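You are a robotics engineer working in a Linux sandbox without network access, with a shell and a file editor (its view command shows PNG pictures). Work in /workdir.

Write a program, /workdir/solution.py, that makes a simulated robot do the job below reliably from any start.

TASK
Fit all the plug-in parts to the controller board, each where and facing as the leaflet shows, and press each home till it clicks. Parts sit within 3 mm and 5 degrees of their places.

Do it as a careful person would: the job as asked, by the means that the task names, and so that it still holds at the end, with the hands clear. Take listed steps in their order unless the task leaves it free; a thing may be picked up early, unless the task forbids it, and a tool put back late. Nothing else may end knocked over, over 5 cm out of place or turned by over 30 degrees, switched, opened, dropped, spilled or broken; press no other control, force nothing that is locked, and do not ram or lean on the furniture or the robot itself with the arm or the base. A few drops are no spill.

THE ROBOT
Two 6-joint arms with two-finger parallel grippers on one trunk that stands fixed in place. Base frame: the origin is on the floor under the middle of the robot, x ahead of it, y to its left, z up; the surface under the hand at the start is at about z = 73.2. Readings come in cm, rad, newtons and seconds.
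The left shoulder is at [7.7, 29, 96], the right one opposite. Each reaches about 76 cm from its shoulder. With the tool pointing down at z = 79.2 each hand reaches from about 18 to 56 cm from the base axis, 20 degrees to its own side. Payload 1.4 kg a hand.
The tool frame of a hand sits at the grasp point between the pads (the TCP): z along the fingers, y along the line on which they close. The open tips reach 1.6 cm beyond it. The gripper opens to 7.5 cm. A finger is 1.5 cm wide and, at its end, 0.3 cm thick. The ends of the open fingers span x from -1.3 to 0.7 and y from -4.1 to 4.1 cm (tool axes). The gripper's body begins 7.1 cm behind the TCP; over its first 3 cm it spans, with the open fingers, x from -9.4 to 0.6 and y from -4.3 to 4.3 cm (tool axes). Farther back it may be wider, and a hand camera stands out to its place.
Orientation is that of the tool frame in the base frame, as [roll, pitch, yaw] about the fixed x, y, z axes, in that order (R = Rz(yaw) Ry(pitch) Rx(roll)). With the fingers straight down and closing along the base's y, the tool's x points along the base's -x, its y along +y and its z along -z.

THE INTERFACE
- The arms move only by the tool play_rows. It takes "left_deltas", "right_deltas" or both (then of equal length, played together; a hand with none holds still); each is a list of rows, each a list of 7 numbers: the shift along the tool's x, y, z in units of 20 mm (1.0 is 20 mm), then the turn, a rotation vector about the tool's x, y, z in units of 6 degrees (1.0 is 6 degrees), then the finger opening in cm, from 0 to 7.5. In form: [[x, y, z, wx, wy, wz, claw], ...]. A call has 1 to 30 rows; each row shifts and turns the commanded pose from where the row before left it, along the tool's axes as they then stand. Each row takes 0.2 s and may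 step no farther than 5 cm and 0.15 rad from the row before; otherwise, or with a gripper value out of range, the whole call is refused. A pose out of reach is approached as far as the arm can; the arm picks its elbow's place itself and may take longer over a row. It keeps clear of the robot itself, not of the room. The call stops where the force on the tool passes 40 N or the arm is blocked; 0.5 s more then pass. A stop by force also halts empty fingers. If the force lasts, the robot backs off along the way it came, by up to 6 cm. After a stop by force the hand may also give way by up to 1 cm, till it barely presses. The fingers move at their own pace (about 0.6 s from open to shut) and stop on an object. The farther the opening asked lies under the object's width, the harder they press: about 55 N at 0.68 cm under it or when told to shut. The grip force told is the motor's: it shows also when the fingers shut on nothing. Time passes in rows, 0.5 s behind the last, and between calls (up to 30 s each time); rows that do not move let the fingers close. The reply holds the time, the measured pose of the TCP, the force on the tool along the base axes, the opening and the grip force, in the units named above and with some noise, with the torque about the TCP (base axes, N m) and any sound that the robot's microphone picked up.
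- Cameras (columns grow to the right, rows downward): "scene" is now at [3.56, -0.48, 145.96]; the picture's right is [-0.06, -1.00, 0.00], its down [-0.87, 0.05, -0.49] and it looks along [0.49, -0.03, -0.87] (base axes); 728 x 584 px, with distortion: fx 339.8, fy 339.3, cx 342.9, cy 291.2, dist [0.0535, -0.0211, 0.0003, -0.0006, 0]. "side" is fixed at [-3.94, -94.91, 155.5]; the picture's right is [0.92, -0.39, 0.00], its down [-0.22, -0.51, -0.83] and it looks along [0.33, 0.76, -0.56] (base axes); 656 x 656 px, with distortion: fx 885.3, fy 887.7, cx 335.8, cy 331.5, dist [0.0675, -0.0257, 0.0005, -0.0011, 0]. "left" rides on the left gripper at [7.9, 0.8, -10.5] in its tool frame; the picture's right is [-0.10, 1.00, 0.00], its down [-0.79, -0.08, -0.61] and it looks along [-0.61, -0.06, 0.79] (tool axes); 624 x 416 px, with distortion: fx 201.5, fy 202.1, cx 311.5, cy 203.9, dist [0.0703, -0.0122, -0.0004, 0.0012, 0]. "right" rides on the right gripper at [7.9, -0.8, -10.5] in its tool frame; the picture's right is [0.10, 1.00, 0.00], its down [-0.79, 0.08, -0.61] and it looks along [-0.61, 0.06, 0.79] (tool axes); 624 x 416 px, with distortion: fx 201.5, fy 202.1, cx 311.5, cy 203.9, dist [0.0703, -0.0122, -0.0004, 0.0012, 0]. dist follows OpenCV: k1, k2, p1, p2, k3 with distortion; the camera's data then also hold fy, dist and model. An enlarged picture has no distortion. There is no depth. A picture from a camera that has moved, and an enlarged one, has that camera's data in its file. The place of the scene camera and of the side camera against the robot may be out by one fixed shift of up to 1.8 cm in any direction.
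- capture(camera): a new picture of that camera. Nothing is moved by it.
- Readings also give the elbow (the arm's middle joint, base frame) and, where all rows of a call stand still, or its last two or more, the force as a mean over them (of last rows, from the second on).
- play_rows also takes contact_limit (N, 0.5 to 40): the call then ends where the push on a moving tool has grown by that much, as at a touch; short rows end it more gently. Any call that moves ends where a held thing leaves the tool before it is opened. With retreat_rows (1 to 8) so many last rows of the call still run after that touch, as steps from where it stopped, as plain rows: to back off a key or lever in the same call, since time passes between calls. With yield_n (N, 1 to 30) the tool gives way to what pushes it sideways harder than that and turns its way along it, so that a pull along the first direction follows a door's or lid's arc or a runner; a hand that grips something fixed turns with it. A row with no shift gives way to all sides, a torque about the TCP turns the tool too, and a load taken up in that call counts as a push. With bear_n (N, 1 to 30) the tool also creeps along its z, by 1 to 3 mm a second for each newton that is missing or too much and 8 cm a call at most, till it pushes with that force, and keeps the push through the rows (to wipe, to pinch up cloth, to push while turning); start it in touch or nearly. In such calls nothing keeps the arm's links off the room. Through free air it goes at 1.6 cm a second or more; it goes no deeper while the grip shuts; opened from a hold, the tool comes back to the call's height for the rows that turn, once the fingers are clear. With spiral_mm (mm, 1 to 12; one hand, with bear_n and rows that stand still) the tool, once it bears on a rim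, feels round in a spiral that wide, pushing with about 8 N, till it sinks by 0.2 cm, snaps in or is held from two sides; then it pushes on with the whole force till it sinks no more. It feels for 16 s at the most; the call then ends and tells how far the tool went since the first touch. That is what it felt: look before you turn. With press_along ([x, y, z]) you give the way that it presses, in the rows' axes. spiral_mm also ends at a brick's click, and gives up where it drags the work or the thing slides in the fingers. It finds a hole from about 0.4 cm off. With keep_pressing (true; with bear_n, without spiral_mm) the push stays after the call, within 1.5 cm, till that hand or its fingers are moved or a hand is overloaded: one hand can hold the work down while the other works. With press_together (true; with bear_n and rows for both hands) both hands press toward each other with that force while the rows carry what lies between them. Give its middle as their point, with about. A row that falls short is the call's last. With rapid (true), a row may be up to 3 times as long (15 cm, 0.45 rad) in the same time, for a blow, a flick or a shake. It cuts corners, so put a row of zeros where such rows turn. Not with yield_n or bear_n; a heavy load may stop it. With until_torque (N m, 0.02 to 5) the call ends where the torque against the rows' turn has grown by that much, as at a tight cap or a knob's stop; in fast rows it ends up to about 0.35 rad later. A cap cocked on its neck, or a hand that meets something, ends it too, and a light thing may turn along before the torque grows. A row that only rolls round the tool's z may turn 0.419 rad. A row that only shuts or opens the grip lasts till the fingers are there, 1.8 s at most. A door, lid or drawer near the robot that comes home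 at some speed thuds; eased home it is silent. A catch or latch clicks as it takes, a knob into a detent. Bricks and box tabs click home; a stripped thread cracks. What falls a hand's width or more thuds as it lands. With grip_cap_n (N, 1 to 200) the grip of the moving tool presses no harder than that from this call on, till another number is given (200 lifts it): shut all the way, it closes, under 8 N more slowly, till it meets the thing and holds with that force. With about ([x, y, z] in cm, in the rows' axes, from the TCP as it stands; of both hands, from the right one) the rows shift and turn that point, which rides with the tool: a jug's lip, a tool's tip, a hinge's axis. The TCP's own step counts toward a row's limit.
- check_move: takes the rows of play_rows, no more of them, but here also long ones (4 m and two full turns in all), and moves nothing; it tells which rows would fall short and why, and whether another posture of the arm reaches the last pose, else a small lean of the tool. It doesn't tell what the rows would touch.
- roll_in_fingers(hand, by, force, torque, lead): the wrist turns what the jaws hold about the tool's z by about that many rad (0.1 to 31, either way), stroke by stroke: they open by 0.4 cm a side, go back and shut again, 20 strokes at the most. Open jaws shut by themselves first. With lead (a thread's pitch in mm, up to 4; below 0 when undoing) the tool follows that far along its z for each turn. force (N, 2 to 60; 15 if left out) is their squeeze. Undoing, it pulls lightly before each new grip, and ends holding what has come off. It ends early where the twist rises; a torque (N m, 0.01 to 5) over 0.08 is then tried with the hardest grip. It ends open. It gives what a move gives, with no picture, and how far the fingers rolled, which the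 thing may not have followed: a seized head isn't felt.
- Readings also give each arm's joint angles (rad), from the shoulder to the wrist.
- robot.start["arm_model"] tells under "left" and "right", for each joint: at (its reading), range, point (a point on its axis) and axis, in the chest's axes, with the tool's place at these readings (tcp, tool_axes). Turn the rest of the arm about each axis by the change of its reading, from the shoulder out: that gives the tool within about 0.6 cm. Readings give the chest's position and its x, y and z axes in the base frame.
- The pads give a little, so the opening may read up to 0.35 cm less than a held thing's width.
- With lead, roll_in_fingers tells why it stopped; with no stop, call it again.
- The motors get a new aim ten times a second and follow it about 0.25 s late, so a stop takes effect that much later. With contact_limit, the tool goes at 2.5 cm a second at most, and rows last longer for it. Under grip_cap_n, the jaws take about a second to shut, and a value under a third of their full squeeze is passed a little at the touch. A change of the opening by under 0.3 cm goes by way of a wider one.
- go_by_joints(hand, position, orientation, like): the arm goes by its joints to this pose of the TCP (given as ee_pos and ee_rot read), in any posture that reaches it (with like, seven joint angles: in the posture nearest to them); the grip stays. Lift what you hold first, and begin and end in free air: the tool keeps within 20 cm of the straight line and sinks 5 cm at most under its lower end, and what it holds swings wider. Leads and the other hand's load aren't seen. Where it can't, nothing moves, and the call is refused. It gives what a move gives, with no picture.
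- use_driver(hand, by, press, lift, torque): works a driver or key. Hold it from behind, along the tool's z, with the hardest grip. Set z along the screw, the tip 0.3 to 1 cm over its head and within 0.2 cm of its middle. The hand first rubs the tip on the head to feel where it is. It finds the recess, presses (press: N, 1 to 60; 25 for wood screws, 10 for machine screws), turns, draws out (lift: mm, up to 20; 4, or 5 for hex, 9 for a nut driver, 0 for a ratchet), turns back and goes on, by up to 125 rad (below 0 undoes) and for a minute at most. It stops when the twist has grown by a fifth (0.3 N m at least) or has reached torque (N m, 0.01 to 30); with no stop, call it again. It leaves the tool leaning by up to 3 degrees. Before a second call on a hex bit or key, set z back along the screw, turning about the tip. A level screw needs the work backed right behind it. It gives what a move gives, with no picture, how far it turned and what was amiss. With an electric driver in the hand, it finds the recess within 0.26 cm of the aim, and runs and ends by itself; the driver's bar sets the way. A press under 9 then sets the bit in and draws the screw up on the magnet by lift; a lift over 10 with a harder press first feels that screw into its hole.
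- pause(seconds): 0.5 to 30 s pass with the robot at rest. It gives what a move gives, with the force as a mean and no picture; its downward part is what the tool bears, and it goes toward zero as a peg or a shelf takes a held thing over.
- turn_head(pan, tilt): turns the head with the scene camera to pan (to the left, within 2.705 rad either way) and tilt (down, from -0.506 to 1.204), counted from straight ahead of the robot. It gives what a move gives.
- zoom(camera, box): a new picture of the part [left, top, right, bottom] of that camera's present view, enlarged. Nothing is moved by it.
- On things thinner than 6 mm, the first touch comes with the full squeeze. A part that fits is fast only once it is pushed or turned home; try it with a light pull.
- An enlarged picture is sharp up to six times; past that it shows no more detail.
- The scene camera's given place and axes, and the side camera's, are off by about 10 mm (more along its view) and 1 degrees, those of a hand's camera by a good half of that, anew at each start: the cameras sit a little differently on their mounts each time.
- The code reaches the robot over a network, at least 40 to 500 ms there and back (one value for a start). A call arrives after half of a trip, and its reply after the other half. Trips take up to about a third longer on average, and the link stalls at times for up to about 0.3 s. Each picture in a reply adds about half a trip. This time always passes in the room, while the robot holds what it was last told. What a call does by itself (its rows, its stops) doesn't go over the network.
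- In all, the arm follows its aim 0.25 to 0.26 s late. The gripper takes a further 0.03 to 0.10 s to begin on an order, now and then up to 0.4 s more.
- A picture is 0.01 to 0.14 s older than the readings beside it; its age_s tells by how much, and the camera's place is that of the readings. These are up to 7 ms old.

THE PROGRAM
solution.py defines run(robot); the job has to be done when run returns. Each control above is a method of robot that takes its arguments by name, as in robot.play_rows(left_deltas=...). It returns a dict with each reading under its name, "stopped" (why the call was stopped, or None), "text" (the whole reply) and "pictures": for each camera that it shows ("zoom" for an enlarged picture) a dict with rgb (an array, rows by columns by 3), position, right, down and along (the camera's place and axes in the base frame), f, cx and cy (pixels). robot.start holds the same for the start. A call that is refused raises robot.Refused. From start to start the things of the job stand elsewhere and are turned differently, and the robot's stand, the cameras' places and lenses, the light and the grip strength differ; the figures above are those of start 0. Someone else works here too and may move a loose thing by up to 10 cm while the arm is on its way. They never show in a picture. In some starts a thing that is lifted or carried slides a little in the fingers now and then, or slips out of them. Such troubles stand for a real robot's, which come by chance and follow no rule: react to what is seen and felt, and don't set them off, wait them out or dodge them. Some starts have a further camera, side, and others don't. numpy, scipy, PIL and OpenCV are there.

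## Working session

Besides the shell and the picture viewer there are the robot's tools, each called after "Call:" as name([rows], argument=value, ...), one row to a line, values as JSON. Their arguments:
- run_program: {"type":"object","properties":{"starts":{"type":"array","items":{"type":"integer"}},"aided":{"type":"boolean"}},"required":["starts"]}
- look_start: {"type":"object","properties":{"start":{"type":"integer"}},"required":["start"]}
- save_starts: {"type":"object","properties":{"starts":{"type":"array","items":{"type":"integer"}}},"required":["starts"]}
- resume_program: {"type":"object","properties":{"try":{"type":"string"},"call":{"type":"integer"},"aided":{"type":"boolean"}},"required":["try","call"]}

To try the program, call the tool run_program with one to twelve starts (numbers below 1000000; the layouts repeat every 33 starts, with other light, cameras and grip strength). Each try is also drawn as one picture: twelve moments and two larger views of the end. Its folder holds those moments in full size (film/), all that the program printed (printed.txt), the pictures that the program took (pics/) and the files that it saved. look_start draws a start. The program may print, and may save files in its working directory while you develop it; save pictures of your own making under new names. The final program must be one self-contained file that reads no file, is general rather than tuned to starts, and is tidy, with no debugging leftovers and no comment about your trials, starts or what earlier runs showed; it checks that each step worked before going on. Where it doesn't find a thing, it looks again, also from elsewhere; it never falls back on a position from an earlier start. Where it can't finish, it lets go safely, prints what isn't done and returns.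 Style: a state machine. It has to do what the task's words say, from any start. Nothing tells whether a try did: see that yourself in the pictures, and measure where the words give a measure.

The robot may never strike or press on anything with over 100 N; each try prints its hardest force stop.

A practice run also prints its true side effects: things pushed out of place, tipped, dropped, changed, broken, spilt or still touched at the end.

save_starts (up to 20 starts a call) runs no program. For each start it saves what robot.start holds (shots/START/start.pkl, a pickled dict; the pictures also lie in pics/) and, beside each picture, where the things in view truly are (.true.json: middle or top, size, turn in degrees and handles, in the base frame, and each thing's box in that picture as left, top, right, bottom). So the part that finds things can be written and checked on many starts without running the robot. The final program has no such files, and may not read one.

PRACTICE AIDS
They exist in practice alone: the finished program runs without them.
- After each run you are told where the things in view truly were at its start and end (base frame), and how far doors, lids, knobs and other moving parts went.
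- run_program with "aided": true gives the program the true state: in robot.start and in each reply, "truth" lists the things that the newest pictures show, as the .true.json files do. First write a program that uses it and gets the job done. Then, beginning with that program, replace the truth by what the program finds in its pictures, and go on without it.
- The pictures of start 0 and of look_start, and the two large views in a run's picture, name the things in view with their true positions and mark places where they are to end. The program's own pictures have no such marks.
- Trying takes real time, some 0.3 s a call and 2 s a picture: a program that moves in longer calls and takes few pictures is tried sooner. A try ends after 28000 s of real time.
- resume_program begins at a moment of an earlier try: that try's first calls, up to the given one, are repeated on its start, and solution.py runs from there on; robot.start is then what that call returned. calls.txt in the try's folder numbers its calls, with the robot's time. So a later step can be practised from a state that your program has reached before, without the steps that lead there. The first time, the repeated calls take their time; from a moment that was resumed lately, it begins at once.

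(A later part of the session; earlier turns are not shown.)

```bash
cd /workdir; cat src/job.py
```

```text
from moves import *

# ---------------------------------------------------------------- the job's states

class Job:
    """Each state does one step, checks it and gives the next state."""

    TRIES = 10

    def __init__(self, robot):
        self.robot = robot
        self.arms = [Arm(robot, hand) for hand in SIDE]
        self.loose = [Part(KINDS[name]) for _, name, _ in STEPS]
        self.fitted, self.given_up = {}, set()
        self.tries = [0] * len(STEPS)
        self.bench = self.calibration = self.board_model = self.head_view = None
        self.step = self.part = self.due = self.planner = self.plan = self.hold = self.seen = None
        self.gains = self.q = self.presses = None

    def run(self):
        state = self.begin
        while state is not None:
            try:
                state = state()
            except Trouble as trouble:
                print("Trying again:", trouble)
                state = self.recover

    # ------------------------------------------------------------ helpers

    def other(self, arm):
        return self.arms[arm is self.arms[0]]

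    def others(self, part):
        return [p for p in self.loose + list(self.fitted.values()) if p is not part and p.T is not None]

    def seats(self, step):
        seat = self.bench.board.T @ pose(None, STEPS[step][2])
        return [seat, seat @ pose(rz(math.pi))][:1 + KINDS[STEPS[step][1]].reversible]

    def step_of(self, part):
        """The first open step for a part's kind."""
        return next(k for k, step in enumerate(STEPS) if step[1] == part.kind.name and k not in self.fitted)

    def planner_for(self, part, due, without=None):
        others = [p for p in self.others(part) if p is not without]
        return Planner(self.arms, self.bench, part, others, self.seats(self.step_of(part)), due)

    def travel(self, arm, goal, **options):
        held = self.hold if self.hold is not None and self.hold.arm is arm else None
        relief = self.bench.relief.with_things(self.others(self.hold and self.hold.part))
        if held:
            options["load"] = held.load
        travel(arm, self.other(arm), relief, self.bench.table, goal, pace=1.2 if held else 1.8, **options)

    def parked(self, arm):
        return np.abs(arm.joints - PARK).max() < 0.2

    def park(self, arm):
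        if not self.parked(arm):
            self.travel(arm, forward(arm.hand, PARK), rest=0)
        if arm.adrift:
            arm.jump(PARK)

    def over_board(self, part, margin):
        P = apply(inv(self.bench.board.T) @ part.T, part.model.points(*part.model.edge_points(0.5)[:2]))
        return bool(np.all(np.abs(P[:, :2]) < BOARD.hi[0, :2] + margin, axis=1).any())

    def stuck(self, part):
        """Whether a part reaches both over and under the board."""
        heights = apply(part.T, part.model.corners)[:, 2] - self.bench.board.T[2, 3]
        return self.over_board(part, 0.1) and heights.min() < -0.5 and heights.max() > 0

    def rested(self, part, T):
        """A pose as a hand sees it, brought to the height of what the part lies on."""
        corners = apply(T, part.model.corners)
        gap = (corners[:, 2] - self.bench.relief.at(corners)).min()
        return shifted(T, -UP * gap) if abs(gap) < 0.55 else T

    def check_hold(self):
        hold, model = self.hold, self.part.model
        if not hold.see(hold.arm.look(apply(hold.T, model.centre), zoom_for(model, 15))):
            raise Trouble("the %s isn't in the fingers as it should be" % self.part.kind.name)

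    def survey(self):
        """Take the head camera's enlarged picture of the bench and find the board in it."""
        for pan, tilt in ((0.0, 1.05), (0.0, 0.95), (0.25, 1.1), (-0.25, 1.1)):
            self.robot.turn_head(pan=pan, tilt=tilt)
            lens, tiles = self.robot.start["pictures"]["scene"], []
            half = np.array(lens["rgb"].shape[1::-1]) / SURVEY_F / 2
            for middle in itertools.product((-0.6, -0.19, 0.22, 0.63), (-0.135, 0.2)):
                frame = np.concatenate([middle - half, middle + half]) * lens["f"] + [lens["cx"], lens["cy"]] * 2
                tiles.append(Picture.of(self.robot.zoom(camera="scene", box=frame.round().astype(int).tolist())["pictures"]["zoom"]))
            picture = stitch(tiles)
            board = find_board(picture) if self.head_view is None else self.board_again(picture)
            if board.support > 0.4:
                if self.head_view is None:
                    self.gains = white_gains(picture, board.T)
                picture.balance(self.gains)
                self.head_view = picture, board.T
                return True
        return False

    def board_again(self, picture):
        earlier, C = self.head_view
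        return find_near(self.board_model, picture, inv(picture.T) @ earlier.T @ C, 12, prior=information(0.01, 0.5), pixels=4.0)

    # ------------------------------------------------------------ getting ready

    def begin(self):
        for arm in self.arms:
            arm.jump(PARK)
        if not self.survey():
            print("The board is not to be seen.")
            return self.finish
        picture, C = self.head_view
        T = picture.T @ C
        board = pose(rz(math.atan2(T[1, 0], T[0, 0])), (*T[:2, 3], TABLE_GUESS + BOARD_HEIGHT))
        self.bench, self.board_model = Bench(picture, board @ inv(C), board), BOARD
        self.calibration = Calibration(self.arms, board)
        return self.calibrate

    def calibrate(self):
        """Learn each arm's errors from views of the board."""
        for arm in self.arms:
            good, gains = 0, []
            for k, view in enumerate(views_of(arm, self.bench.relief, self.bench.board.T[:3, 3], 27)):
                self.travel(arm, view, rest=2)
                picture = arm.look(None, 2.4)
                if k == 0:
                    arm.find_fingers([picture])
                    arm.add_fingers(picture)
                turns = (0,) if good > 1 else (0, -0.06, 0.06, -0.12, 0.12)
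                got = find_near(BOARD, picture, inv(arm.camera()) @ self.calibration.board, 30 if good > 1 else 90, turns)
                if got.support > 0.5:
                    self.calibration.add(arm, picture, got)
                    gains.append(white_gains(picture, got.T))
                    good += 1
                if good == 4:
                    break
            arm.gains = np.median([g for g in gains if g is not None] or [1.0], axis=0)
            self.park(arm)
        self.calibration.fix_board()
        picture, C = self.head_view
        self.bench = Bench(picture, self.calibration.board @ inv(C), self.calibration.board)
        return self.find_parts

    def look_around(self):
        for arm in self.arms:
            self.park(arm)
        self.survey()
        return self.find_parts

    def find_parts(self):
        """Keep the loose parts that still lie where they were, and search for the others."""
        picture, C = self.head_view
        sweep = Sweep(picture, self.bench.board.T @ inv(C), self.bench, list(self.fitted.values()), 85.0)
        for part in self.loose:
            if part.T is not None and not sweep.confirm(part):
                part.T = None
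        sweep.find([part for part in self.loose if part.T is None])
        return self.choose

    def search(self):
        """Look over the bench from close by for a part that the head's camera hasn't found."""
        self.tries[self.step] += 2
        part = next(p for p in self.loose if p.kind.name == STEPS[self.step][1])
        board, table = self.bench.board.T, self.bench.table
        places = [np.array([x, y, table]) for x, y in grid((26, board[1, 3] - 40), (63, board[1, 3] + 41), 18).reshape(-1, 2)]
        last = part.ghosts[-1] if part.ghosts else self.bench.foams[0].middle if self.bench.foams else board[:3, 3]
        while places:
            place = places.pop(int(np.argmin([np.linalg.norm(p - last) for p in places])))
            arm = self.arms[int(place[1] < 0)]
            for view in views_of(arm, self.bench.relief, place, 24)[:1]:
                self.park(self.other(arm))
                self.travel(arm, view, claw=7.5, rest=2)
                sweep = Sweep(arm.look(place, 2.4), arm.camera(), self.bench, self.others(part), 26.0)
                if not sweep.find([part]) and part.score > Sweep.SURE:
                    return self.choose
                part.T = None
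        part.ghosts = part.ghosts[-1:]
        return self.look_around

    # ------------------------------------------------------------ choosing

    def choose(self):
        """First clear the board of loose parts, then take the leaflet's next step."""
        open_steps = [k for k in range(len(STEPS)) if k not in self.fitted and k not in self.given_up]
        if not open_steps:
            return self.finish
        self.step = open_steps[0]
        name, kind, _ = STEPS[self.step]
        if self.tries[self.step] >= self.TRIES:
            self.given_up.add(self.step)
            return self.choose
        placed = [part for part in self.loose if part.T is not None]
        in_the_way = [part for part in placed if self.over_board(part, 0.5) and part.moves < 6]
        if in_the_way:
            self.part, self.due = max(in_the_way, key=lambda p: p.middle[2] - 9 * self.stuck(p) - 3 * p.moves), False
            self.part.moves += 1
            return self.approach
        parts = [part for part in placed if part.kind.name == kind]
        if not parts:
            return self.search
        self.part, self.due = min(parts, key=lambda p: self.planner_for(p, True).pick_up().cost), True
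        return self.approach

    def plan_pick(self, ready=None):
        """The plan for the chosen part, liking the arm that is ready; if there is none, one for the part in its way."""
        def bias(arm, grasps):
            tools, costs = self.part.T @ grasps.G, 0.0
            if self.stuck(self.part):
                off_centre = np.linalg.norm(apply(self.part.T, grasps.contact)[:, :2] - self.part.middle[:2], axis=1)
                costs = 8 * (1 + tools[:, 2, 2]) + 2 * off_centre + 2 * grasps.cost + 3 * (np.abs(arm.solve(tools)[:, 5]) > 1.6)
            return costs + 1.5 * (ready is not None) * ((arm is not ready) | ~alike(tools, back(arm.tool, -BACK_OFF)))

        self.planner = self.planner_for(self.part, self.due)
        plan = self.planner.pick_up(bias)
        if plan.cost < np.inf:
            return plan
        near = [p for p in self.others(self.part) if p in self.loose and p.moves < 6]
        for blocker in sorted(near, key=lambda p: np.linalg.norm(p.middle - self.part.middle) - p.model.radius):
            if self.planner_for(self.part, self.due, blocker).pick_up().cost < np.inf:
                planner = self.planner_for(blocker, False)
                plan = planner.pick_up()
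                if plan.cost < np.inf:
                    self.part, self.due, self.planner = blocker, False, planner
                    blocker.moves += 1
                    return plan
        return self.planner.snatch()

    # ------------------------------------------------------------ picking up

    def approach(self):
        """Bring a hand before the part and look at it from there, till the grasp suits what is seen."""
        self.plan = self.plan_pick()
        for _ in range(4):
            if self.plan.cost == np.inf:
                raise Trouble("no way to pick up the " + self.part.kind.name)
            part, arm, grasp = self.part, self.plan.arm, self.plan.grasp
            self.park(self.other(arm))
            self.travel(arm, back(part.T @ grasp.G[0], BACK_OFF), claw=min(grasp.width[0] + 2.0, 7.5), rest=2)
            self.seen = locate(arm, part, self.bench, self.others(part))
            if self.seen is None:
                part.ghosts.append(part.middle)
                part.T = self.plan = None
                raise Trouble("the %s isn't where it was" % part.kind.name)
            height = apply(self.rested(part, self.seen), part.model.centre)[2]
            self.seen = at_height(arm.camera(), self.seen, part.model.centre, height, 0.5)
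            part.T, part.ghosts = self.rested(part, self.seen), []
            self.plan = self.plan_pick(arm)
            if self.part is part and self.plan.arm is arm and alike(part.T @ self.plan.grasp.G, back(arm.tool, -BACK_OFF))[0]:
                return self.straddle
        raise Trouble("no steady view of the " + self.part.kind.name)

    def straddle(self):
        """Bring the open fingers round the part."""
        arm, grasp, relief = self.plan.arm, self.plan.grasp, self.planner.relief
        planned, tool = self.part.T @ grasp.G[0], self.seen @ grasp.G[0]
        claw = opening_for(relief, planned, grasp.width[0])
        depth = TIP - apply(inv(grasp.G[0]), grasp.contact[0])[2]
        arm.reach(back(tool, 2 * depth + 0.6), 0.12 if claw < grasp.width[0] + 0.9 else 0.3, claw=claw)
        if clearance(relief, planned[None], claw, TIP_POINTS, 0.0)[0] < 0.16 and depth < 0.3:
            return self.nestle
        arm.reach(tool, 0.15, pace=0.5)
        return self.grasp

    def nestle(self):
        """Set the fingertips down beside a thin part, and shift them till the picture shows them at the right place."""
        part, arm, G, tips = self.part, self.plan.arm, self.plan.grasp.G[0], pose(None, (0, 0, TIP))
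        for _ in range(4):
            land(arm, tips, self.seen @ G @ tips, 1.0)
            picture = arm.look(part.middle, zoom_for(part.model, 14))
            got = find_near(part.model, picture, inv(arm.camera()) @ self.seen, 25, prior=information(0.03, 0.2))
            if got.support < 0.33:
                break
            height = part.middle[2] + clearance(self.planner.relief, arm.tool[None], arm.claw, TIP_POINTS, 0.0)[0]
            self.seen = at_height(arm.camera(), arm.camera() @ got.T, part.model.centre, height)
            miss = (inv(self.seen @ G @ tips) @ arm.tool @ tips)[:3, 3]
            if abs(miss[0]) < 0.14 and abs(miss[1]) < (arm.claw - self.plan.grasp.width[0]) / 2:
                arm.push(arm.joints, apply(arm.tool, tips[:3, 3]), -3 * UP, 0)
                return self.grasp
            arm.reach(shifted(self.seen @ G, 0.5 * UP), 0.35, pace=0.5)
        raise Trouble("the fingers don't get round the " + part.kind.name)

    def grasp(self):
        part, arm, grasp = self.part, self.plan.arm, self.plan.grasp
        arm.grip(0.0, 4)
        if not (arm.holds(grasp.width[0]) or self.plan.action == "drop" and arm.width > 0.05):
            raise Trouble("the fingers missed the " + part.kind.name)
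        self.hold = Hold(arm, part, grasp, self.seen)
        return self.loosen if self.stuck(part) else self.lift

    def lift(self):
        arm = self.hold.arm
        start = arm.tool
        if self.plan.action == "drop" and self.over_board(self.part, 0.3) and self.part.middle[2] < self.bench.board.T[2, 3]:
            board = self.bench.board.T
            beyond = apply(inv(board), self.part.middle)[:2]
            k = int(np.argmax(np.abs(beyond) - BOARD.hi[0, :2]))
            arm.reach(shifted(start, 1.2 * np.sign(beyond[k]) * board[:3, k] + 0.3 * UP), pace=0.4)
        arm.reach(shifted(arm.tool, 3.5 * UP), pace=0.6)
        if arm.tool[2, 3] < start[2, 3] + 1.2:
            if self.over_board(self.part, 0.5):
                return self.loosen
            raise Trouble("the %s doesn't come up" % self.part.kind.name)
        return self.put_down if self.plan.action == "drop" else self.inspect

    def loosen(self):
        """Walk a part that is stuck in the board out over its edge, twisting it to and fro under a push."""
        arm, board = self.hold.arm, self.bench.board.T
        way = WayOut(self.planner.relief, board, np.linalg.norm(self.part.model.high[:2]))
        tool, contact = arm.tool, apply(inv(self.hold.G), self.hold.grasp.contact[0])
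        start = apply(tool, contact)
        for stroke in range(70):
            here = apply(arm.tool, contact)
            if here[2] > start[2] + 0.7:
                arm.reach(shifted(arm.tool, 2.5 * UP), pace=0.6)
                return self.inspect
            if arm.width < 0.6 * self.hold.width:
                break
            twisted = turned(tool, UP * 0.33 * (-1) ** stroke, start)
            q = arm.solve(shifted(twisted, (*(here - start)[:2], 0)))
            heading = board[:3, :3] @ way.heading(apply(inv(board), here))
            near_edge = (np.abs(apply(inv(board), here)[:2]) - BOARD.hi[0, :2]).max() > 0
            arm.push(q, here, 7 * heading + 8 * UP if near_edge else 12 * heading)
        self.part.T = self.hold.T
        self.hold = None
        raise Trouble("the %s is still stuck" % self.part.kind.name)

    def inspect(self):
        """See how the part lies in the fingers."""
        self.check_hold()
        return self.decide

    def decide(self):
        hold = self.hold
        self.plan = self.planner.carry_on(hold.arm, hold.grasp.at(hold.G), hold.lay)
        if self.plan.cost == np.inf:
            raise Trouble("no way on with the " + self.part.kind.name)
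        return {"fit": self.align, "put": self.put_down, "pass": self.meet}[self.plan.action]

    # ------------------------------------------------------------ putting down and passing on

    def put_down(self):
        hold, arm = self.hold, self.hold.arm
        tool = self.plan.T @ hold.G
        self.travel(arm, shifted(tool, 2 * UP))
        if arm.width < 0.25 * hold.width:
            raise Trouble("the %s has slipped" % self.part.kind.name)
        arm.reach(shifted(tool, -0.3 * UP), pace=0.35)
        self.part.T = self.rested(self.part, hold.T)
        self.let_go(arm, opening_for(self.planner.relief, tool, hold.width + 0.1))
        self.tries[self.step] += 0.5 * self.due
        return self.choose

    def let_go(self, arm, claw):
        arm.play([arm.aim] * 4, np.linspace(arm.width + 0.35, claw, 4))
        self.hold = None
        arm.reach(back(arm.tool, 1.5), pace=0.4, rest=0)
        arm.reach(back(arm.tool, BACK_OFF - 1.5))

    def meet(self):
        """Hold the part out and bring the other hand before it."""
        hold, giver, taker, taken = self.hold, self.plan.arm, self.plan.taker, self.plan.taken
        self.travel(giver, self.plan.T @ hold.G)
        self.check_hold()
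        self.seen = hold.T
        if not taker.allows([taker.solve(back(self.seen @ taken.G[0], distance)) for distance in (10, BACK_OFF, 2, -0.6)]):
            return self.meet_otherwise
        self.travel(taker, back(self.seen @ taken.G[0], BACK_OFF), claw=min(taken.width[0] + TAKER_SPARE, 7.5), rest=2)
        return self.take

    def meet_otherwise(self):
        self.part.failures.append((self.plan.grasp.family[0], self.plan.taken.family[0]))
        self.park(self.plan.taker)
        self.tries[self.step] += 0.3
        if self.tries[self.step] >= self.TRIES:
            raise Trouble("the hands don't get together")
        return self.decide

    def take(self):
        """Close in on the part by sight and grip it. Its distance is seen least well, so a further try varies that."""
        hold, taker, taken, model = self.hold, self.plan.taker, self.plan.taken, self.part.model
        depth, claw = TIP - apply(inv(taken.G[0]), taken.contact[0])[2], taker.claw
        for farther in (-0.1, -0.4, 0.2):
            for reach, distance in ((1.2, 2 * depth + 0.7), (0.4, 0.0)):
                picture = taker.look(apply(self.seen, model.centre), zoom_for(model, 17))
                got = passed_in(picture, inv(taker.camera()) @ self.seen, hold, reach)
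                if got.support < 0.33:
                    break
                self.seen = taker.camera() @ shifted(got.T, farther * unit(apply(got.T, model.centre)))
                taker.reach(back(self.seen @ taken.G[0], distance), 0.15, pace=0.5)
            miss = apply(taker.tool, (0, 0, TIP)) - apply(self.seen @ taken.G[0], (0, 0, TIP))
            if got.support >= 0.33 and np.linalg.norm(miss) < 0.4:
                taker.grip(0.0, 4)
                if taker.holds(taken.width[0]):
                    return self.hand_over
                taker.grip(claw)
            taker.reach(back(self.seen @ taken.G[0], 3.0), pace=0.6)
            self.check_hold()
        return self.meet_otherwise

    def hand_over(self):
        hold, giver = self.hold, self.plan.arm
        passed = Hold(self.plan.taker, self.part, self.plan.taken, self.seen)
        passed.lay = hold.lay
        self.let_go(giver, hold.width + GIVER_SPARE + 0.1)
        self.hold = passed
        self.park(giver)
        return self.inspect

    # ------------------------------------------------------------ fitting

    def sight(self, reach):
        """Look at the held part and the board together, and note the pose of the part's seat as this arm sees it."""
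        hold, arm, model = self.hold, self.hold.arm, self.part.model
        picture = arm.look((apply(hold.T, model.centre) + 2 * self.plan.T[:3, 3]) / 3, zoom_for(model, 16))
        if not hold.see(picture):
            raise Trouble("the %s has slipped" % self.part.kind.name)
        C = inv(arm.camera()) @ self.seen @ inv(self.plan.T) @ self.bench.board.T
        got = board_in(self.board_model, picture, C, apply(inv(self.bench.board.T), self.plan.T[:3, 3]), reach)
        if got.support < 0.3:
            raise Trouble("the board is hidden")
        self.seen = arm.camera() @ got.T @ inv(self.bench.board.T) @ self.plan.T

    def align(self):
        hold, arm, kind = self.hold, self.hold.arm, self.part.kind
        self.seen, self.presses = self.plan.T, 0
        above = self.seen @ pose(None, UP * (kind.depth + 1.8))
        self.travel(arm, above @ hold.G, rest=2)
        if np.linalg.norm((hold.T - above)[:3, 3]) > 1.7:
            raise Trouble("the hand doesn't get over the socket")
        self.sight(0.8)
        return self.set_on

    def set_on(self):
        """Set the pins lightly on the socket, again and again till the picture shows them in its mouth."""
        hold, arm, kind = self.hold, self.hold.arm, self.part.kind
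        for attempt in range(10):
            rim, arm.sounds = self.seen @ pose(None, UP * kind.depth), ""
            arm.reach(shifted(rim, 0.5 * UP) @ hold.G, 0.35, pace=0.5)
            self.q = land(arm, inv(hold.G), rim, np.linalg.norm(kind.feet, axis=1).max())
            self.sight(0.4)
            if hold.touches(self.seen @ pose(None, UP * kind.depth)) > 0.35 or "snap" in arm.sounds:
                return self.press
            arm.reach(shifted(arm.tool, 1.0 * UP), pace=0.6, rest=0)
        raise Trouble("the %s doesn't find its socket" % kind.name)

    def press(self):
        """Press harder and harder till it clicks; the hardest only on a part that goes in."""
        hold, arm = self.hold, self.hold.arm
        start = arm.tool[2, 3]
        for force in (14, 19, 24, 29, 34, 38):
            overloaded = arm.reply["stopped"] and "blocked" not in arm.reply["stopped"]
            if "snap" in arm.sounds or overloaded or force > 25 + 2 * self.tries[self.step] and arm.tool[2, 3] > start - 0.25:
                break
            arm.push(self.q, hold.T[:3, 3], -force * UP)
        arm.push(arm.joints, hold.T[:3, 3], -1 * UP, 1)
        if "snap" in arm.sounds:
            self.let_go(arm, opening_for(self.planner.relief, self.plan.T @ hold.G, hold.width + 0.1))
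            return self.verify
        hold.weigh(1 - 0.9 * hold.centred)
        self.tries[self.step] += 0.5
        self.presses += 1
        if self.presses > 4:
            raise Trouble("the %s doesn't click" % self.part.kind.name)
        arm.reach(shifted(arm.tool, 1.5 * UP), pace=0.6)
        self.sight(0.4)
        return self.set_on

    def verify(self):
        """See that the part stays home with the fingers off it."""
        part, arm = self.part, self.plan.arm
        picture = arm.look(self.plan.T[:3, 3], zoom_for(part.model, 19))
        C = inv(arm.camera()) @ self.seen
        got = find_near(part.model, picture, C, 12, prior=information(0.03, 0.15))
        picture.blockers.append((part.model, got.T))
        place = apply(inv(self.bench.board.T), self.plan.T[:3, 3])
        board = board_in(self.board_model, picture, C @ inv(self.plan.T) @ self.bench.board.T, place, 0.3)
        off = inv(self.plan.T) @ self.bench.board.T @ inv(board.T) @ got.T
        part.T = self.plan.T @ off
        if got.support < 0.33 or np.linalg.norm(apply(off, part.kind.feet) - part.kind.feet, axis=1).max() > 0.42:
            raise Trouble("the %s isn't home" % part.kind.name)
        part.T = self.plan.T
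        self.loose.remove(part)
        self.fitted[self.step] = part
        self.board_model = board_with([STEPS[k] for k in self.fitted])
        print("Fitted the %s (%s)." % (part.kind.name, STEPS[self.step][0]))
        return self.choose

    # ------------------------------------------------------------ trouble, and the end

    def recover(self):
        """Set down what is held, get the hands clear and look afresh."""
        self.tries[self.step] += 1
        if self.plan is not None and self.plan.arm is not None:
            self.part.failures.append((self.plan.arm, self.plan.grasp.family[0]))
        if self.hold is not None and self.hold.arm.width < 0.05:
            self.hold = self.part.T = None
        for arm in self.arms:
            if not self.parked(arm) and (self.hold is None or self.hold.arm is not arm):
                arm.grip(min(max(arm.claw, arm.width + 0.7), 7.5))
                arm.reach(back(arm.tool, 3.5), pace=0.6)
                self.park(arm)
        if self.hold is not None:
            hold, arm = self.hold, self.hold.arm
            arm.reach(shifted(arm.tool, 2.5 * UP))
            self.plan = self.planner.set_down(arm, hold.grasp.at(hold.G))
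            if self.plan.cost < np.inf:
                self.put_down()
            else:
                self.let_go(arm, min(hold.width + 1.5, 7.5))
            self.part.T = None
        self.plan = None
        return self.look_around

    def finish(self):
        if self.bench is not None:
            for arm in self.arms:
                self.park(arm)
        for k, (name, kind, _) in enumerate(STEPS):
            if k not in self.fitted:
                print("Not done: the %s (%s)." % (kind, name))


def run(robot):
    Job(robot).run()
```

```bash
cd /workdir; cat src/moves.py; cat src/arms.py
```

```text
from plan import *

# ---------------------------------------------------------------- moves and looks that the job's states share

PARK = np.array([-0.8, -0.1, 1.75, 1.25, 0.0, 0.0])
TRAVEL_HEIGHT = 9.0
UP = np.array([0.0, 0.0, 1.0])
ALL_POINTS = np.vstack([TIP_POINTS[::4], BODY_POINTS])


class Trouble(Exception):
    """A step has not worked; the job lets go and looks afresh."""


def back(T, distance):
    return T @ pose(None, (0, 0, -distance))


def alike(tools, tool):
    """Which of some tool poses a hand reaches from another one by a small move."""
    return ((tools[:, :3, :3] * tool[:3, :3]).sum((1, 2)) > 2.6) & (np.linalg.norm(tools[:, :3, 3] - tool[:3, 3], axis=1) < 4.5)


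def within_limits(arm, q):
    return np.clip(q, JOINT_LOW + arm.errors[OFFSET] + 0.03, JOINT_HIGH + arm.errors[OFFSET] - 0.03)


def room_along(arm, other, relief, path, load):
    """The least room that a gripper and its load (points in tool axes) have along a way through joint angles."""
    tools = np.array([forward(arm.hand, a + (b - a) * s) for a, b in zip(path, path[1:])
                      for s in np.linspace(0, 1, int(np.abs(b - a).max() / 0.05) + 2)])
    points = np.vstack([ALL_POINTS, np.pad(load, ((0, 0), (0, 1)))]).astype(np.float32)
    x, y, z = placed_points(inv(other.tool) @ tools, arm.claw, points)
    gaps = [hull.gap(x, y, z) for hull in BODY_HULLS] + [hull.gap(x, np.abs(y) - other.width / 2, z) for hull in FINGER_HULLS[1]]
    return min(clearance(relief, tools, arm.claw, points, 1.0).min(), np.min(gaps), body_room(arm.hand, tools).min())


def travel(arm, other, relief, table, goal, load=np.zeros((0, 3)), **options):
    """Go to a tool pose, over the things on the table and round the other gripper."""
    def above(T, height):
        return within_limits(arm, arm.solve(shifted(T, UP * max(table + height - T[2, 3], 0))))

    start, end, ways = arm.joints, within_limits(arm, arm.solve(goal)), []
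    for cost, height in enumerate((0, TRAVEL_HEIGHT, TRAVEL_HEIGHT + 4, TRAVEL_HEIGHT + 9)):
        a, b = above(arm.tool, height), above(goal, height)
        ways.append((cost, [a, b]))
        for extra, detour in enumerate(((0, -0.25, 0.1), (-0.25, -0.25, 0.2), (-0.5, -0.5, 0.3))):
            ways.append((cost + extra + 1.5, [a, (a + b) / 2 + (*detour, 0, 0, 0), b]))
    enough = min(2.5, *(room_along(arm, other, relief, [q, q], load) - 0.2 for q in (start, end)))
    best = -np.inf, None
    for _, way in sorted(ways, key=lambda w: w[0]):
        path = [start] + [q for q in way if min(np.abs(q - start).max(), np.abs(q - end).max()) > 0.02] + [end]
        inner = [start + (path[1] - start) * min(1, 0.12 / np.abs(path[1] - start).max()), *path[1:-1],
                 end + (path[-2] - end) * min(1, 0.12 / np.abs(path[-2] - end).max())] if np.abs(end - start).max() > 0.3 else None
        room = room_along(arm, other, relief, path, load) - enough
        if inner is not None:
            room = min(room, room_along(arm, other, relief, inner, load) - min(enough + 1.0, 2.5))
        best = max(best, (room, path), key=lambda found: found[0])
        if room >= 0:
            break
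    arm.move(best[1][1:], **options)


def views_of(arm, relief, point, distance):
    """Tool poses from which a hand's camera has a point before it: the easiest one, then with joints as unlike as may be."""
    views = []
    for yaw, lean, side in itertools.product(np.radians(np.arange(-150, 151, 30)), (-0.35, 0, 0.35), (-0.35, 0, 0.35)):
        R = rz(yaw) @ ry(math.pi - lean) @ rx(side)
        T = pose(R, point - R @ apply(arm.mount, (0, 0, distance)) + R[:, 0] * 4)
        q = arm.solve(T)
        room = min(clearance(relief, T[None], 7.5, ALL_POINTS, 4.0)[0], body_room(arm.hand, T))
        if joint_margin(q) > 0.15 and room > 0.18 * distance:
            views.append((T, q))
    chosen = []
    while views and len(chosen) < 7:
        merits = [min((np.linalg.norm((q - p) * (1, 1, 1, 1, 1, 0.5)) for _, p in chosen), default=joint_margin(q) - 0.2 * abs(q[5]))
                  for _, q in views]
        chosen.append(views.pop(int(np.argmax(merits))))
    return [T for T, _ in chosen]


def at_height(camera, T, point, height, share=1.0):
    """The pose T moved along the camera's line of sight so that its point comes (a share of the way) to a height."""
    place = apply(T, point)
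    sight = unit(place - camera[:3, 3])
    return shifted(T, share * sight * (place[2] - height) / max(-sight[2], 0.5))


def zoom_for(model, distance):
    return float(np.clip(0.8 * distance / (model.radius + 2.0), 2.0, 4.5))


def locate(arm, part, bench, others):
    """A part's pose as a hand's camera sees it near its expected place; None if it isn't there."""
    distance = np.linalg.norm(part.middle - arm.camera()[:3, 3])
    picture = arm.look(part.middle, zoom_for(part.model, distance))
    camera, model, known = arm.camera(), part.model, bench.things + others
    V = inv(camera)
    start = camera @ best_shift(model, picture, V @ part.T, 1.2 * picture.f / distance)
    middle = apply(start, model.centre)
    search = Search(part.kind, picture, camera, picture.project(apply(V, middle)), bench, known)
    found = [search.polish(T, False) for T in (start, turned(start, math.pi * start[:3, 2], middle))]
    found[0].score += 0.04
    if max(s.score for s in found) < 1.25 - 0.3 * part.kind.drab or max(s.edges for s in found) < 0.72:
        sweep = Sweep(picture, camera, bench, others, distance)
        for pixel in [picture.project(apply(V, part.middle))] + list(sweep.pixels(part.kind, False))[:2]:
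            search = Search(part.kind, picture, camera, pixel, bench, known)
            found.append(search.polish(search.best()[0].T, False))
            found[-1].score -= 0.06 + 0.03 * np.linalg.norm(apply(found[-1].T, model.centre) - part.middle)
    best = max(found, key=lambda s: s.score)
    part.score = best.score
    return best.T if best.score > 0.75 else None


class Hold:
    """A part in an arm's fingers, with its pose C as fitted in that hand's camera.

    A picture tells the part's distance poorly. belief weighs the errors that it may have, by how the part touched down."""

    ERRORS = np.linspace(-0.8, 0.8, 81)
    UNTOUCHED = 1 / (1 + ((ERRORS + 0.05) / 0.2) ** 2) ** 1.5
    SLIPS = ([((0, 0, 0), farther) for farther in (0, -0.4, 0.4)] +
             [((0, s * angle, 0), 0) for angle in (0.1, 0.22, 0.4, 0.6) for s in (-1, 1)] +
             [(0.18 * s * np.eye(3)[k], 0) for k in (0, 2) for s in (-1, 1)])

    def __init__(self, arm, part, grasp, T):
        """T is where the part was as the fingers closed; they square it up and bring it to their middle."""
        self.arm, self.part, self.grasp, self.lay = arm, part, grasp, part.T
        P = inv(arm.tool) @ T
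        contact = apply(P, grasp.contact[0])
        across = P[:3, :3] @ grasp.G[0, :3, 1]
        P = shifted(turned(P, np.cross(across, (0, 1, 0)), contact), (0, -contact[1], 0))
        self.C = self.anchor = inv(arm.camera_on_tool()) @ P
        self.width, self.support, self.belief, self.centred = arm.width, None, self.UNTOUCHED, None

    @property
    def sight_line(self):
        return unit(apply(self.C, self.part.model.centre))

    @property
    def error(self):
        return self.ERRORS[self.belief.argmax()]

    @property
    def in_camera(self):
        return shifted(self.C, self.sight_line * self.error)

    @property
    def T(self):
        return self.arm.camera() @ self.in_camera

    @property
    def G(self):
        """The tool's pose in the part's frame."""
        return inv(self.arm.camera_on_tool() @ self.in_camera)

    @property
    def load(self):
        return apply(inv(self.G), self.part.model.outline)

    def touches(self, rim):
        """Take in that the pins stand on a socket's rim, in its mouth or beside it. Gives the chance of the mouth."""
        kind, V = self.part.kind, inv(rim) @ self.arm.camera()
        misses = apply(V @ self.C, kind.feet) - kind.feet + self.ERRORS[:, None, None] * (V[:3, :3] @ self.sight_line)
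        sunk, aside = -misses[..., 2].min(1), np.abs(misses[..., :2]).max((1, 2))
        self.centred = 1 / (1 + (aside / 0.115) ** 6)
        on_rim = 1 / (1 + (sunk / 0.07) ** 2) ** 1.5
        entered = np.maximum(1 / (1 + ((sunk - kind.give) / 0.12) ** 4), 0.5 * (sunk > -0.04) * (sunk < kind.give))
        self.weigh(self.centred * entered + (1 - self.centred) * (on_rim + 0.1 * (sunk > 0) * (aside > 0.25)))
        return self.centred @ self.belief / self.belief.sum()

    def weigh(self, likelihood):
        belief = self.belief * (likelihood + 0.02)
        self.belief = 0.97 * belief / belief.max() + 0.03 * self.UNTOUCHED

    def firmness(self, turn, shift):
        """The information that the pads give: they let the part turn and slide only in their own plane."""
        R = np.kron(np.eye(2), self.arm.camera_on_tool()[:3, :3])
        return R.T @ information((0.02, turn, 0.02), (shift, 0.08, shift)) @ R

    def see(self, picture):
        """Follow the part in a picture of its hand's camera. False if it isn't in the fingers."""
        model, views, tool = self.part.model, [(picture, np.eye(4))], inv(self.arm.camera_on_tool())
        best = fit(model, views, self.C, (7, 4, 3, 2, 2), (self.anchor, self.firmness(0.03, 0.15)))
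        if self.support is None or best.support < 0.85 * self.support:
            contact, reach = apply(self.C, self.grasp.contact[0]), 0.7 * picture.f / 14
            for turn, farther in self.SLIPS:
                start = shifted(turned(self.C, tool[:3, :3] @ turn, contact), farther * self.sight_line)
                start = best_shift(model, picture, start, reach)
                start = shifted(start, -tool[:3, 1] * (tool[:3, 1] @ (apply(start, self.grasp.contact[0]) - contact)) * 0.5)
                got = fit(model, views, start, (7, 4, 3, 2, 2), (start, self.firmness(0.08, 0.25)))
                if got.support > best.support + 0.04 and got.count > 0.5 * best.count:
                    best, self.anchor, self.belief = got, got.T, self.UNTOUCHED
                if best.support > 0.7:
                    break
            if self.support is None:
                self.anchor = best.T
            self.support = best.support
        self.C = best.T
        picture.blockers.append((model, self.C))
        return best.support > 0.33 and self.arm.holds(self.width)


def passed_in(picture, C, hold, reach):
    """The fitted pose of a part that the other hand holds, within reach of the pose C in this picture."""
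    model, fingers = hold.part.model, picture.blockers
    picture.blockers = fingers + gripper_hulls(C @ hold.G, hold.arm.width)
    C = best_shift(model, picture, C, reach * picture.f / 17)
    picture.blockers = fingers + gripper_hulls(C @ hold.G, hold.arm.width)
    return fit(model, [(picture, np.eye(4))], C, (7, 4, 3, 2, 2), (C, information(0.02, 0.25)))


def board_in(model, picture, C, place, reach):
    """The board's fitted pose in a hand's picture. It is turned as in C, with its point place likely within reach of there."""
    fits = []
    for radius in np.array([reach, 1.5]) * picture.f / apply(C, place)[2]:
        start = shifted(C, apply(best_shift(model, picture, C, radius), place) - apply(C, place))
        fits.append(fit(model, [(picture, np.eye(4))], start, (6, 4, 2.5, 2), (start, information(0.005, 0.25))))
        if fits[-1].support > 0.5:
            break
    return max(fits, key=lambda got: got.support)


def land(arm, carried, rim, span):
    """Bring a pose that rides on the tool over the pose rim with the wrist, then lower it with the shoulder alone
    and press lightly. A turn about the upright counts by span. Gives the joint angles at the touch."""
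    def outlook():
        T = arm.tool @ carried
        J, axes = point_jacobian(arm.hand, arm.joints, T[:3, 3]), arm_chain(arm.hand, arm.joints)[2]
        J = np.vstack([J, span * axes[:, 2]])
        off = np.append(T[:3, 3] - rim[:3, 3], span * rotvec(T @ inv(rim))[2])
        fall = J[:, 1] / J[2, 1]
        return (off - fall * off[2])[[0, 1, 3]], (J - np.outer(fall, J[2]))[[0, 1, 3]], off[2] / J[2, 1], J[2, 1]

    def wanted():
        miss, slide = outlook()[:2]
        change = np.zeros(6)
        change[3:] = np.linalg.solve(slide[:, 3:], -miss)
        return np.where(np.abs(change) * np.linalg.norm(slide, axis=0) > 0.045, change, 0)

    arm.creep(wanted, 6)
    height, rate = outlook()[2:]
    q = arm.joints - height * np.eye(6)[1]
    aim = arm.stance.read + np.clip(arm.aim - arm.stance.read, *(0.6 * arm.lag))
    aim[1] = arm.motor_angles(q)[1] + arm.lead(q, np.ones(6))[1] - 0.5 / rate
    arm.play([aim] * 2)
    arm.push(q, (arm.tool @ carried)[:3, 3], -7 * UP)
    return q
from things import *

# ---------------------------------------------------------------- an arm: its errors, its moves and its camera

STIFFNESS = np.array([80.0, 80.0, 80.0, 10.0, 10.0, 10.0])
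FRICTION_LAG = np.array([0.0085, 0.027, 0.019, 0.02, 0.017, 0.016])
LAG_BIAS = np.array([0.0, -0.004, -0.003, 0.0, 0.0, 0.0])
FLEX = 0.055
LINK_WEIGHTS = np.array([13.7, 9.8, 4.4, 3.9, 5.9])
HAND_PICTURE = np.array([624, 416])
# An arm's errors: joint offsets, play against the motor's pull, sag per N m, the camera's turn about the TCP, the TCP's shift.
OFFSET, PLAY, SAG, TURN, SHIFT = (slice(a, b) for a, b in ((0, 6), (6, 12), (12, 18), (18, 21), (21, 24)))
ERROR_MEAN = np.concatenate([np.zeros(6), [0.0025, 0.0, 0.0, 0.0, 0.001, 0.0003],
                             [0, 0.0008, 0.0005, 0.004, 0.004, 0], np.zeros(6)])
ERROR_SPREAD = np.concatenate([[0.015, 0.015, 0.02, 0.05, 0.05, 0.06], np.full(6, 0.001),
                               [1e-6, 0.0006, 0.0006, 0.004, 0.004, 1e-6], np.full(3, 0.012), np.full(3, 0.1)])


def gravity_torque(hand, q):
    T, points, axes = arm_chain(hand, q)
    centres = np.vstack([(points[1:4] + points[2:5]) / 2, points[4], apply(T, (-4.4, 0, -9))])
    arm = centres[None] - points[:, None]
    torque = (axes[:, None, 1] * arm[..., 0] - axes[:, None, 0] * arm[..., 1]) * LINK_WEIGHTS / 100
    return np.triu(torque, -1).sum(1)


def point_jacobian(hand, q, point):
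    """How a point that rides on the tool (base frame) moves with each joint; 3 x 6."""
    _, points, axes = arm_chain(hand, q)
    return np.cross(axes, point - points).T


class Stance:
    """What an arm's motors read at one moment, and what they were told."""

    def __init__(self, hand, read, aim):
        self.hand, self.read, self.aim = hand, read, aim
        self.pull = np.tanh((aim - read) / (0.7 * FRICTION_LAG))
        self.load = gravity_torque(hand, read)

    def joints(self, errors):
        give = errors[PLAY] * self.pull + FLEX * (self.aim - self.read)
        return self.read + errors[OFFSET] - give + errors[SAG] * self.load

    def tool(self, errors):
        return forward(self.hand, self.joints(errors)) @ pose(None, errors[SHIFT])


class Arm:
    """One arm. Its joint angles and poses are the true ones, as far as its errors are known."""

    def __init__(self, robot, hand):
        self.robot, self.hand = robot, hand
        self.errors = ERROR_MEAN.copy()
        self.lag = LAG_BIAS + [-FRICTION_LAG, FRICTION_LAG]
        self.claw, self.adrift, self.sounds = 7.5, False, ""
        self.told = read_pose(robot.start, hand)
        self.aim = inverse(hand, self.told)
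        self.hear(robot.start)
        own = robot.start["pictures"][hand]
        self.lens = own["f"], np.array([own["cx"], own["cy"]])
        self.mount = self.told_mount = inv(self.told) @ Picture.of(own).T
        self.gains = 1.0

    def hear(self, reply):
        self.reply = reply
        self.sounds += str(reply.get("heard", ""))
        coarse, fine = joints_of(reply, self.hand), inverse(self.hand, read_pose(reply, self.hand))
        self.stance = Stance(self.hand, fine if np.abs(fine - coarse).max() < 0.004 else coarse, self.aim)
        self.width = reply[self.hand + "_gripper_width"]

    @property
    def joints(self):
        return self.stance.joints(self.errors)

    @property
    def tool(self):
        return self.stance.tool(self.errors)

    def camera_on_tool(self, errors=None):
        return pose(rot((self.errors if errors is None else errors)[TURN])) @ self.mount

    def camera(self, stance=None, errors=None):
        errors = self.errors if errors is None else errors
        return (stance or self.stance).tool(errors) @ self.camera_on_tool(errors)

    def solve(self, T):
        return inverse(self.hand, T @ pose(None, -self.errors[SHIFT]), LEAST_BEND)

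    def motor_angles(self, q):
        return q - self.errors[OFFSET] - self.errors[SAG] * gravity_torque(self.hand, q)

    def load_lag(self, q):
        """How much more than usual the shoulder lags under its load."""
        return 0.002 * (gravity_torque(self.hand, q)[1] - 8.5) * np.eye(6)[1]

    def lead(self, q, way):
        """How far the aim must lie beyond the joints to keep them going the given ways (-1 or 1 each)."""
        return (1 + FLEX) * np.where(way > 0, self.lag[1], self.lag[0]) + (self.errors[PLAY] + self.load_lag(q)) * way

    def rows_to(self, aims, claws):
        """The rows that give the motors these aims."""
        rows, told, last = [], self.told, self.aim
        for aim, opening in zip(aims, claws):
            aim = np.clip(aim, JOINT_LOW + 0.01, JOINT_HIGH - 0.01)
            aim[2] = max(aim[2], 0.12 - FOREARM_BEND)
            n = int((np.abs(aim - last) @ (55, 55, 50, 25, 18, 5)) / 14.5 + np.abs(aim - last).sum() / 1.5) + 1
            n = max(n, int(angle_between(forward(self.hand, aim), told) / 0.36) + 1)
            for k in range(1, n + 1):
                T = forward(self.hand, last + (aim - last) * k / n)
                step, told = inv(told) @ T, T
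                rows.append([*(step[:3, 3] / 2).tolist(), *(rotvec(step) / math.radians(6)).tolist(), float(opening)])
            last = aim
        return rows, last

    def play(self, aims, claw=None, **options):
        """Give the motors these aims, a row each."""
        claws = np.broadcast_to(self.claw if claw is None else claw, len(aims))
        rows, self.aim = self.rows_to(aims, claws)
        self.told, self.claw = forward(self.hand, self.aim), float(claws[-1])
        if any(np.linalg.norm(row[:3]) > 2.45 or np.linalg.norm(row[3:6]) > 1.4 for row in rows):
            options["rapid"] = True
        for k in range(0, len(rows), 30):
            reply = self.robot.play_rows(**{self.hand + "_deltas": rows[k:k + 30]}, **options)
            if reply["stopped"] or "out of reach" in reply["text"]:
                self.told, self.aim, self.adrift = read_pose(reply, self.hand), joints_of(reply, self.hand), True
                self.hear(reply)
                if not reply["stopped"]:
                    self.jump(self.aim + self.lag.mean(0))
                break
            self.hear(reply)

    def allows(self, path):
        """Whether the robot would let the arm go through these joint angles."""
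        rows = self.rows_to([self.motor_angles(q) for q in path], [self.claw] * len(path))[0]
        return len(rows) > 30 or "would fall short" not in self.robot.check_move(**{self.hand + "_deltas": rows})["text"]

    def jump(self, aim):
        """Go to an aim by the robot's own planner, if it can; that also puts the commanded pose beyond doubt."""
        T = forward(self.hand, aim)
        try:
            reply = self.robot.go_by_joints(hand=self.hand, position=T[:3, 3].tolist(),
                                            orientation=Rotation.from_matrix(T[:3, :3]).as_euler("xyz").tolist())
        except self.robot.Refused:
            return
        self.aim, self.told, self.adrift = np.array(aim, float), T, False
        self.hear(reply)

    def move(self, path, claw=None, pace=1.0, rest=1, **options):
        """Go through the joint angles of a path, leading each joint by its friction, and ease to rest."""
        q, aims = self.joints, []
        begin, lead = q, np.clip(self.aim - self.motor_angles(q), *(0.6 * self.lag))
        for goal in path:
            A, B = forward(self.hand, q), forward(self.hand, goal)
            n = int(max(np.linalg.norm(B[:3, 3] - A[:3, 3]) / 4.5, np.abs(goal - q).max() / 0.2) / pace) + 1
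            way = np.where(np.abs(goal - q) > 0.002, np.sign(goal - q), 0)
            lead = np.where(way == 0, lead, self.lead(goal, way))
            steps = np.append(np.arange(1, n), n - np.array((0.4, 0.1, 0) if rest and goal is path[-1] else (0,)))
            aims += [self.motor_angles(q + (goal - q) * k / n) + lead for k in steps]
            begin, q = q, goal
        self.play(aims + aims[-1:] * rest, claw, **options)
        self.learn_lag(np.where(np.abs(q - begin) > 0.01, way, 0) * (rest > 0))

    def creep(self, wanted, tries=10):
        """Nudge single joints till wanted(), the change that each still needs, is zero. True if it got there."""
        extra = np.zeros(6)
        for _ in range(tries):
            change, q = wanted(), self.joints
            if not change.any():
                return True
            way = np.sign(change)
            extra = np.where(extra * way > 0, extra, 0)
            easy = self.stance.read + np.clip(self.aim - self.stance.read, *(0.6 * self.lag))
            aim = np.where(way == 0, easy, self.motor_angles(q + change) + self.lead(q, way) + extra)
            self.play([aim, aim])
            extra = np.where((self.joints - q) * way < 0.4 * np.abs(change), extra + 0.0025 * way, 0)
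        return not wanted().any()

    def push(self, q, point, force, rows=2):
        """Exert a force (base axes) at a point, about the joint angles q."""
        torque = point_jacobian(self.hand, q, point).T @ np.asarray(force, float) / 100
        aim = self.motor_angles(q) + self.lag.mean(0) + torque / STIFFNESS
        self.play([(self.aim + aim) / 2] + [aim] * rows)

    def reach(self, goal, within=np.inf, **options):
        """Go straight to a tool pose, and make up for a miss of more than so much, with the wrist where it can."""
        def wanted():
            miss, changes = goal[:3, 3] - self.tool[:3, 3], []
            J = point_jacobian(self.hand, self.joints, self.tool[:3, 3])
            for joints in ([], [3, 4], [1, 3, 4], [2, 3, 4], [0, 3, 4]):
                used = J * np.isin(range(6), joints)
                change = np.linalg.solve(used.T @ used + 3 * np.eye(6), used.T @ miss)
                left = np.linalg.norm(miss - J @ change)
                changes.append((left + 10 * np.abs(change).max(), change))
                if left < within and len(joints) < 3:
                    changes = changes[-1:]
                    break
            change = min(changes, key=lambda c: c[0])[1]
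            return np.where(np.abs(change) * np.linalg.norm(J, axis=0) > 0.05, change, 0)

        self.move(self.line(goal), **options)
        if within < np.inf and np.linalg.norm(self.tool[:3, 3] - goal[:3, 3]) > 0.7:
            self.move([self.solve(goal)])
        self.creep(wanted, 3)

    def learn_lag(self, way):
        lag = self.aim - self.stance.read - self.load_lag(self.joints) * way
        for j in np.flatnonzero(way):
            if 0.3 < lag[j] * way[j] / FRICTION_LAG[j] < 2.0:
                self.lag[int(way[j] > 0), j] += 0.15 * (lag[j] - self.lag[int(way[j] > 0), j])

    def line(self, goal, step=1.5):
        """Joint angles along the straight way to a tool pose."""
        start = self.tool
        n = int(max(np.linalg.norm(goal[:3, 3] - start[:3, 3]) / step, angle_between(start, goal) / 0.1)) + 1
        return [self.solve(blend(start, goal, k / n)) for k in range(1, n + 1)]

    def grip(self, claw, rows=3, **options):
        self.play([self.aim] * rows, claw, **options)

    def holds(self, width):
        """Whether the fingers have stopped on something of about this width."""
        return max(width - 0.6, 0.25 * width) < self.width < width + 0.5

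    def look(self, target=None, zoom=3.0):
        """An enlarged picture of the hand's camera around a point (base frame), with the fingers as blockers."""
        f, centre = self.lens
        if target is not None:
            P = apply(inv(self.camera()), target)
            centre = centre + f * P[:2] / P[2]
        half = HAND_PICTURE / zoom / 2
        centre = np.clip(centre, half, HAND_PICTURE - half)
        frame = np.concatenate([centre - half, centre + half]).round().astype(int).tolist()
        reply = self.robot.zoom(camera=self.hand, box=frame)
        self.sounds += str(reply.get("heard", ""))
        picture = Picture.of(reply["pictures"]["zoom"])
        picture.balance(self.gains)
        self.stance = Stance(self.hand, inverse(self.hand, picture.T @ inv(self.told_mount)), self.aim)
        picture.stance, picture.width = self.stance, self.width
        self.add_fingers(picture)
        return picture

    def add_fingers(self, picture):
        hulls = gripper_hulls(inv(self.camera_on_tool()), picture.width)
        picture.blockers = hulls[:1] + hulls[len(BODY_HULLS):]

    def find_fingers(self, pictures):
        """Correct the camera's place on the tool by where the open fingers lie in these pictures."""
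        ends = np.repeat(FINGER_OUTLINE[:-1], 4, axis=0)
        along = np.repeat(np.diff(FINGER_OUTLINE, axis=0), 4, axis=0)
        outline = ends + along * np.tile((0.15, 0.38, 0.62, 0.85), len(FINGER_OUTLINE) - 1)[:, None]
        V = inv(self.mount)
        sets = []
        for picture in pictures:
            for side in (-1, 1):
                Q = apply(V, outline * (1, side, 1) + (0, side * picture.width / 2, 0))
                t = picture.project(Q + 0.01 * (along * (1, side, 1)) @ V[:3, :3].T) - picture.project(Q)
                sets.append((picture, Q, side * t[:, ::-1] * (-1, 1) / np.linalg.norm(t, axis=1, keepdims=True)))

        def contrast(shifts):
            total = 0.0
            for picture, Q, inward in sets:
                uv = picture.project(Q + shifts[:, None])
                outside, inside = (picture.sample(uv + s * gap * inward) for s in (-1, 1))
                dark = 1 / (1 + (inside.max(-1) / 130) ** 6) / (1 + (np.ptp(inside, axis=-1) / 30) ** 4)
                step = np.linalg.norm(outside - inside, axis=-1)
                total = total + (dark * step / (step + 40)).mean(1)
            return total / len(sets)

        shift = np.zeros(3)
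        for spans, counts in (((1.2, 1.2, 1.8), (25, 25, 13)), ((0.12, 0.12, 0.36), (9, 9, 13)), ((0.04, 0.04, 0.1), (9, 9, 11))):
            gap = max(1.5, 1.2 * spans[0] / counts[0] * pictures[0].f / 13)
            grid = np.stack(np.meshgrid(*(np.linspace(-s, s, n) for s, n in zip(spans, counts))), -1).reshape(-1, 3)
            scores = contrast(shift + grid)
            shift = shift + grid[np.argmax(scores)]
        self.mount = inv(shifted(V, shift))
        return scores.max(), shift


class Calibration:
    """The board's pose and both arms' errors, fitted to all sights of the board from the hands."""

    def __init__(self, arms, board):
        self.arms, self.first_guess, self.board, self.sights = arms, board, board, []
        self.state = np.zeros(4 + 24 * len(arms))
        self.spread = np.concatenate([(0.015, 1.5, 1.5, 0.3)] + [ERROR_SPREAD] * len(arms))

    def add(self, arm, picture, fitted):
        """Take in the board's fitted pose in a hand's picture."""
        doubt = 4 * np.linalg.inv(fitted.information + 1e-6 * np.eye(6))
        doubt += np.linalg.inv(information(0.0015, 0.035))
        self.sights.append((arm, picture.stance, fitted.T, np.linalg.cholesky(np.linalg.inv(doubt)).T))
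        self.solve()

    def fix_board(self):
        """Keep the board's pose as it is from now on."""
        self.first_guess, self.state[:4], self.spread[:4] = self.board, 0.0, 1e-4

    def solve(self):
        for _ in range(3):
            H = np.diag(1 / self.spread ** 2)
            b = -H @ self.state
            for arm, stance, seen, weight in self.sights:
                miss, J = self.system(arm, stance, seen)
                miss, J = weight @ miss, weight @ J
                trust = 1 / (1 + miss @ miss / 40)
                H += trust * J.T @ J
                b += trust * J.T @ miss
            self.state += np.linalg.solve(H, b)
            self.board = pose(rz(self.state[0]) @ self.first_guess[:3, :3], self.first_guess[:3, 3] + self.state[1:4])
            for k, arm in enumerate(self.arms):
                arm.errors = ERROR_MEAN + self.state[4 + 24 * k:28 + 24 * k]

    def system(self, arm, stance, seen):
        """How far the board is seen from where it is expected, and how that expectation changes with the state."""
        flange, points, axes = arm_chain(arm.hand, stance.joints(arm.errors))
        tool = flange @ pose(None, arm.errors[SHIFT])
        V = inv(tool @ arm.camera_on_tool())
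        centre = apply(self.board, BOARD.centre)

        def turns(axes, points):
            return np.hstack([axes, np.cross(axes, centre - points)]).T

        joints, R = turns(axes, points), tool[:3, :3]
        J = np.zeros((6, len(self.state)))
        J[:, :1] = turns(np.array([[0.0, 0.0, 1.0]]), self.board[:3, 3])
        J[3:, 1:4] = np.eye(3)
        k = 4 + 24 * self.arms.index(arm)
        J[:, k:k + 24] = -np.hstack([joints, -joints * stance.pull, joints * stance.load, turns(R.T, tool[:3, 3]),
                                     np.vstack([np.zeros((3, 3)), R])])
        return pose_error(seen, V @ self.board, BOARD.centre), np.vstack([V[:3, :3] @ J[:3], V[:3, :3] @ J[3:]])
```

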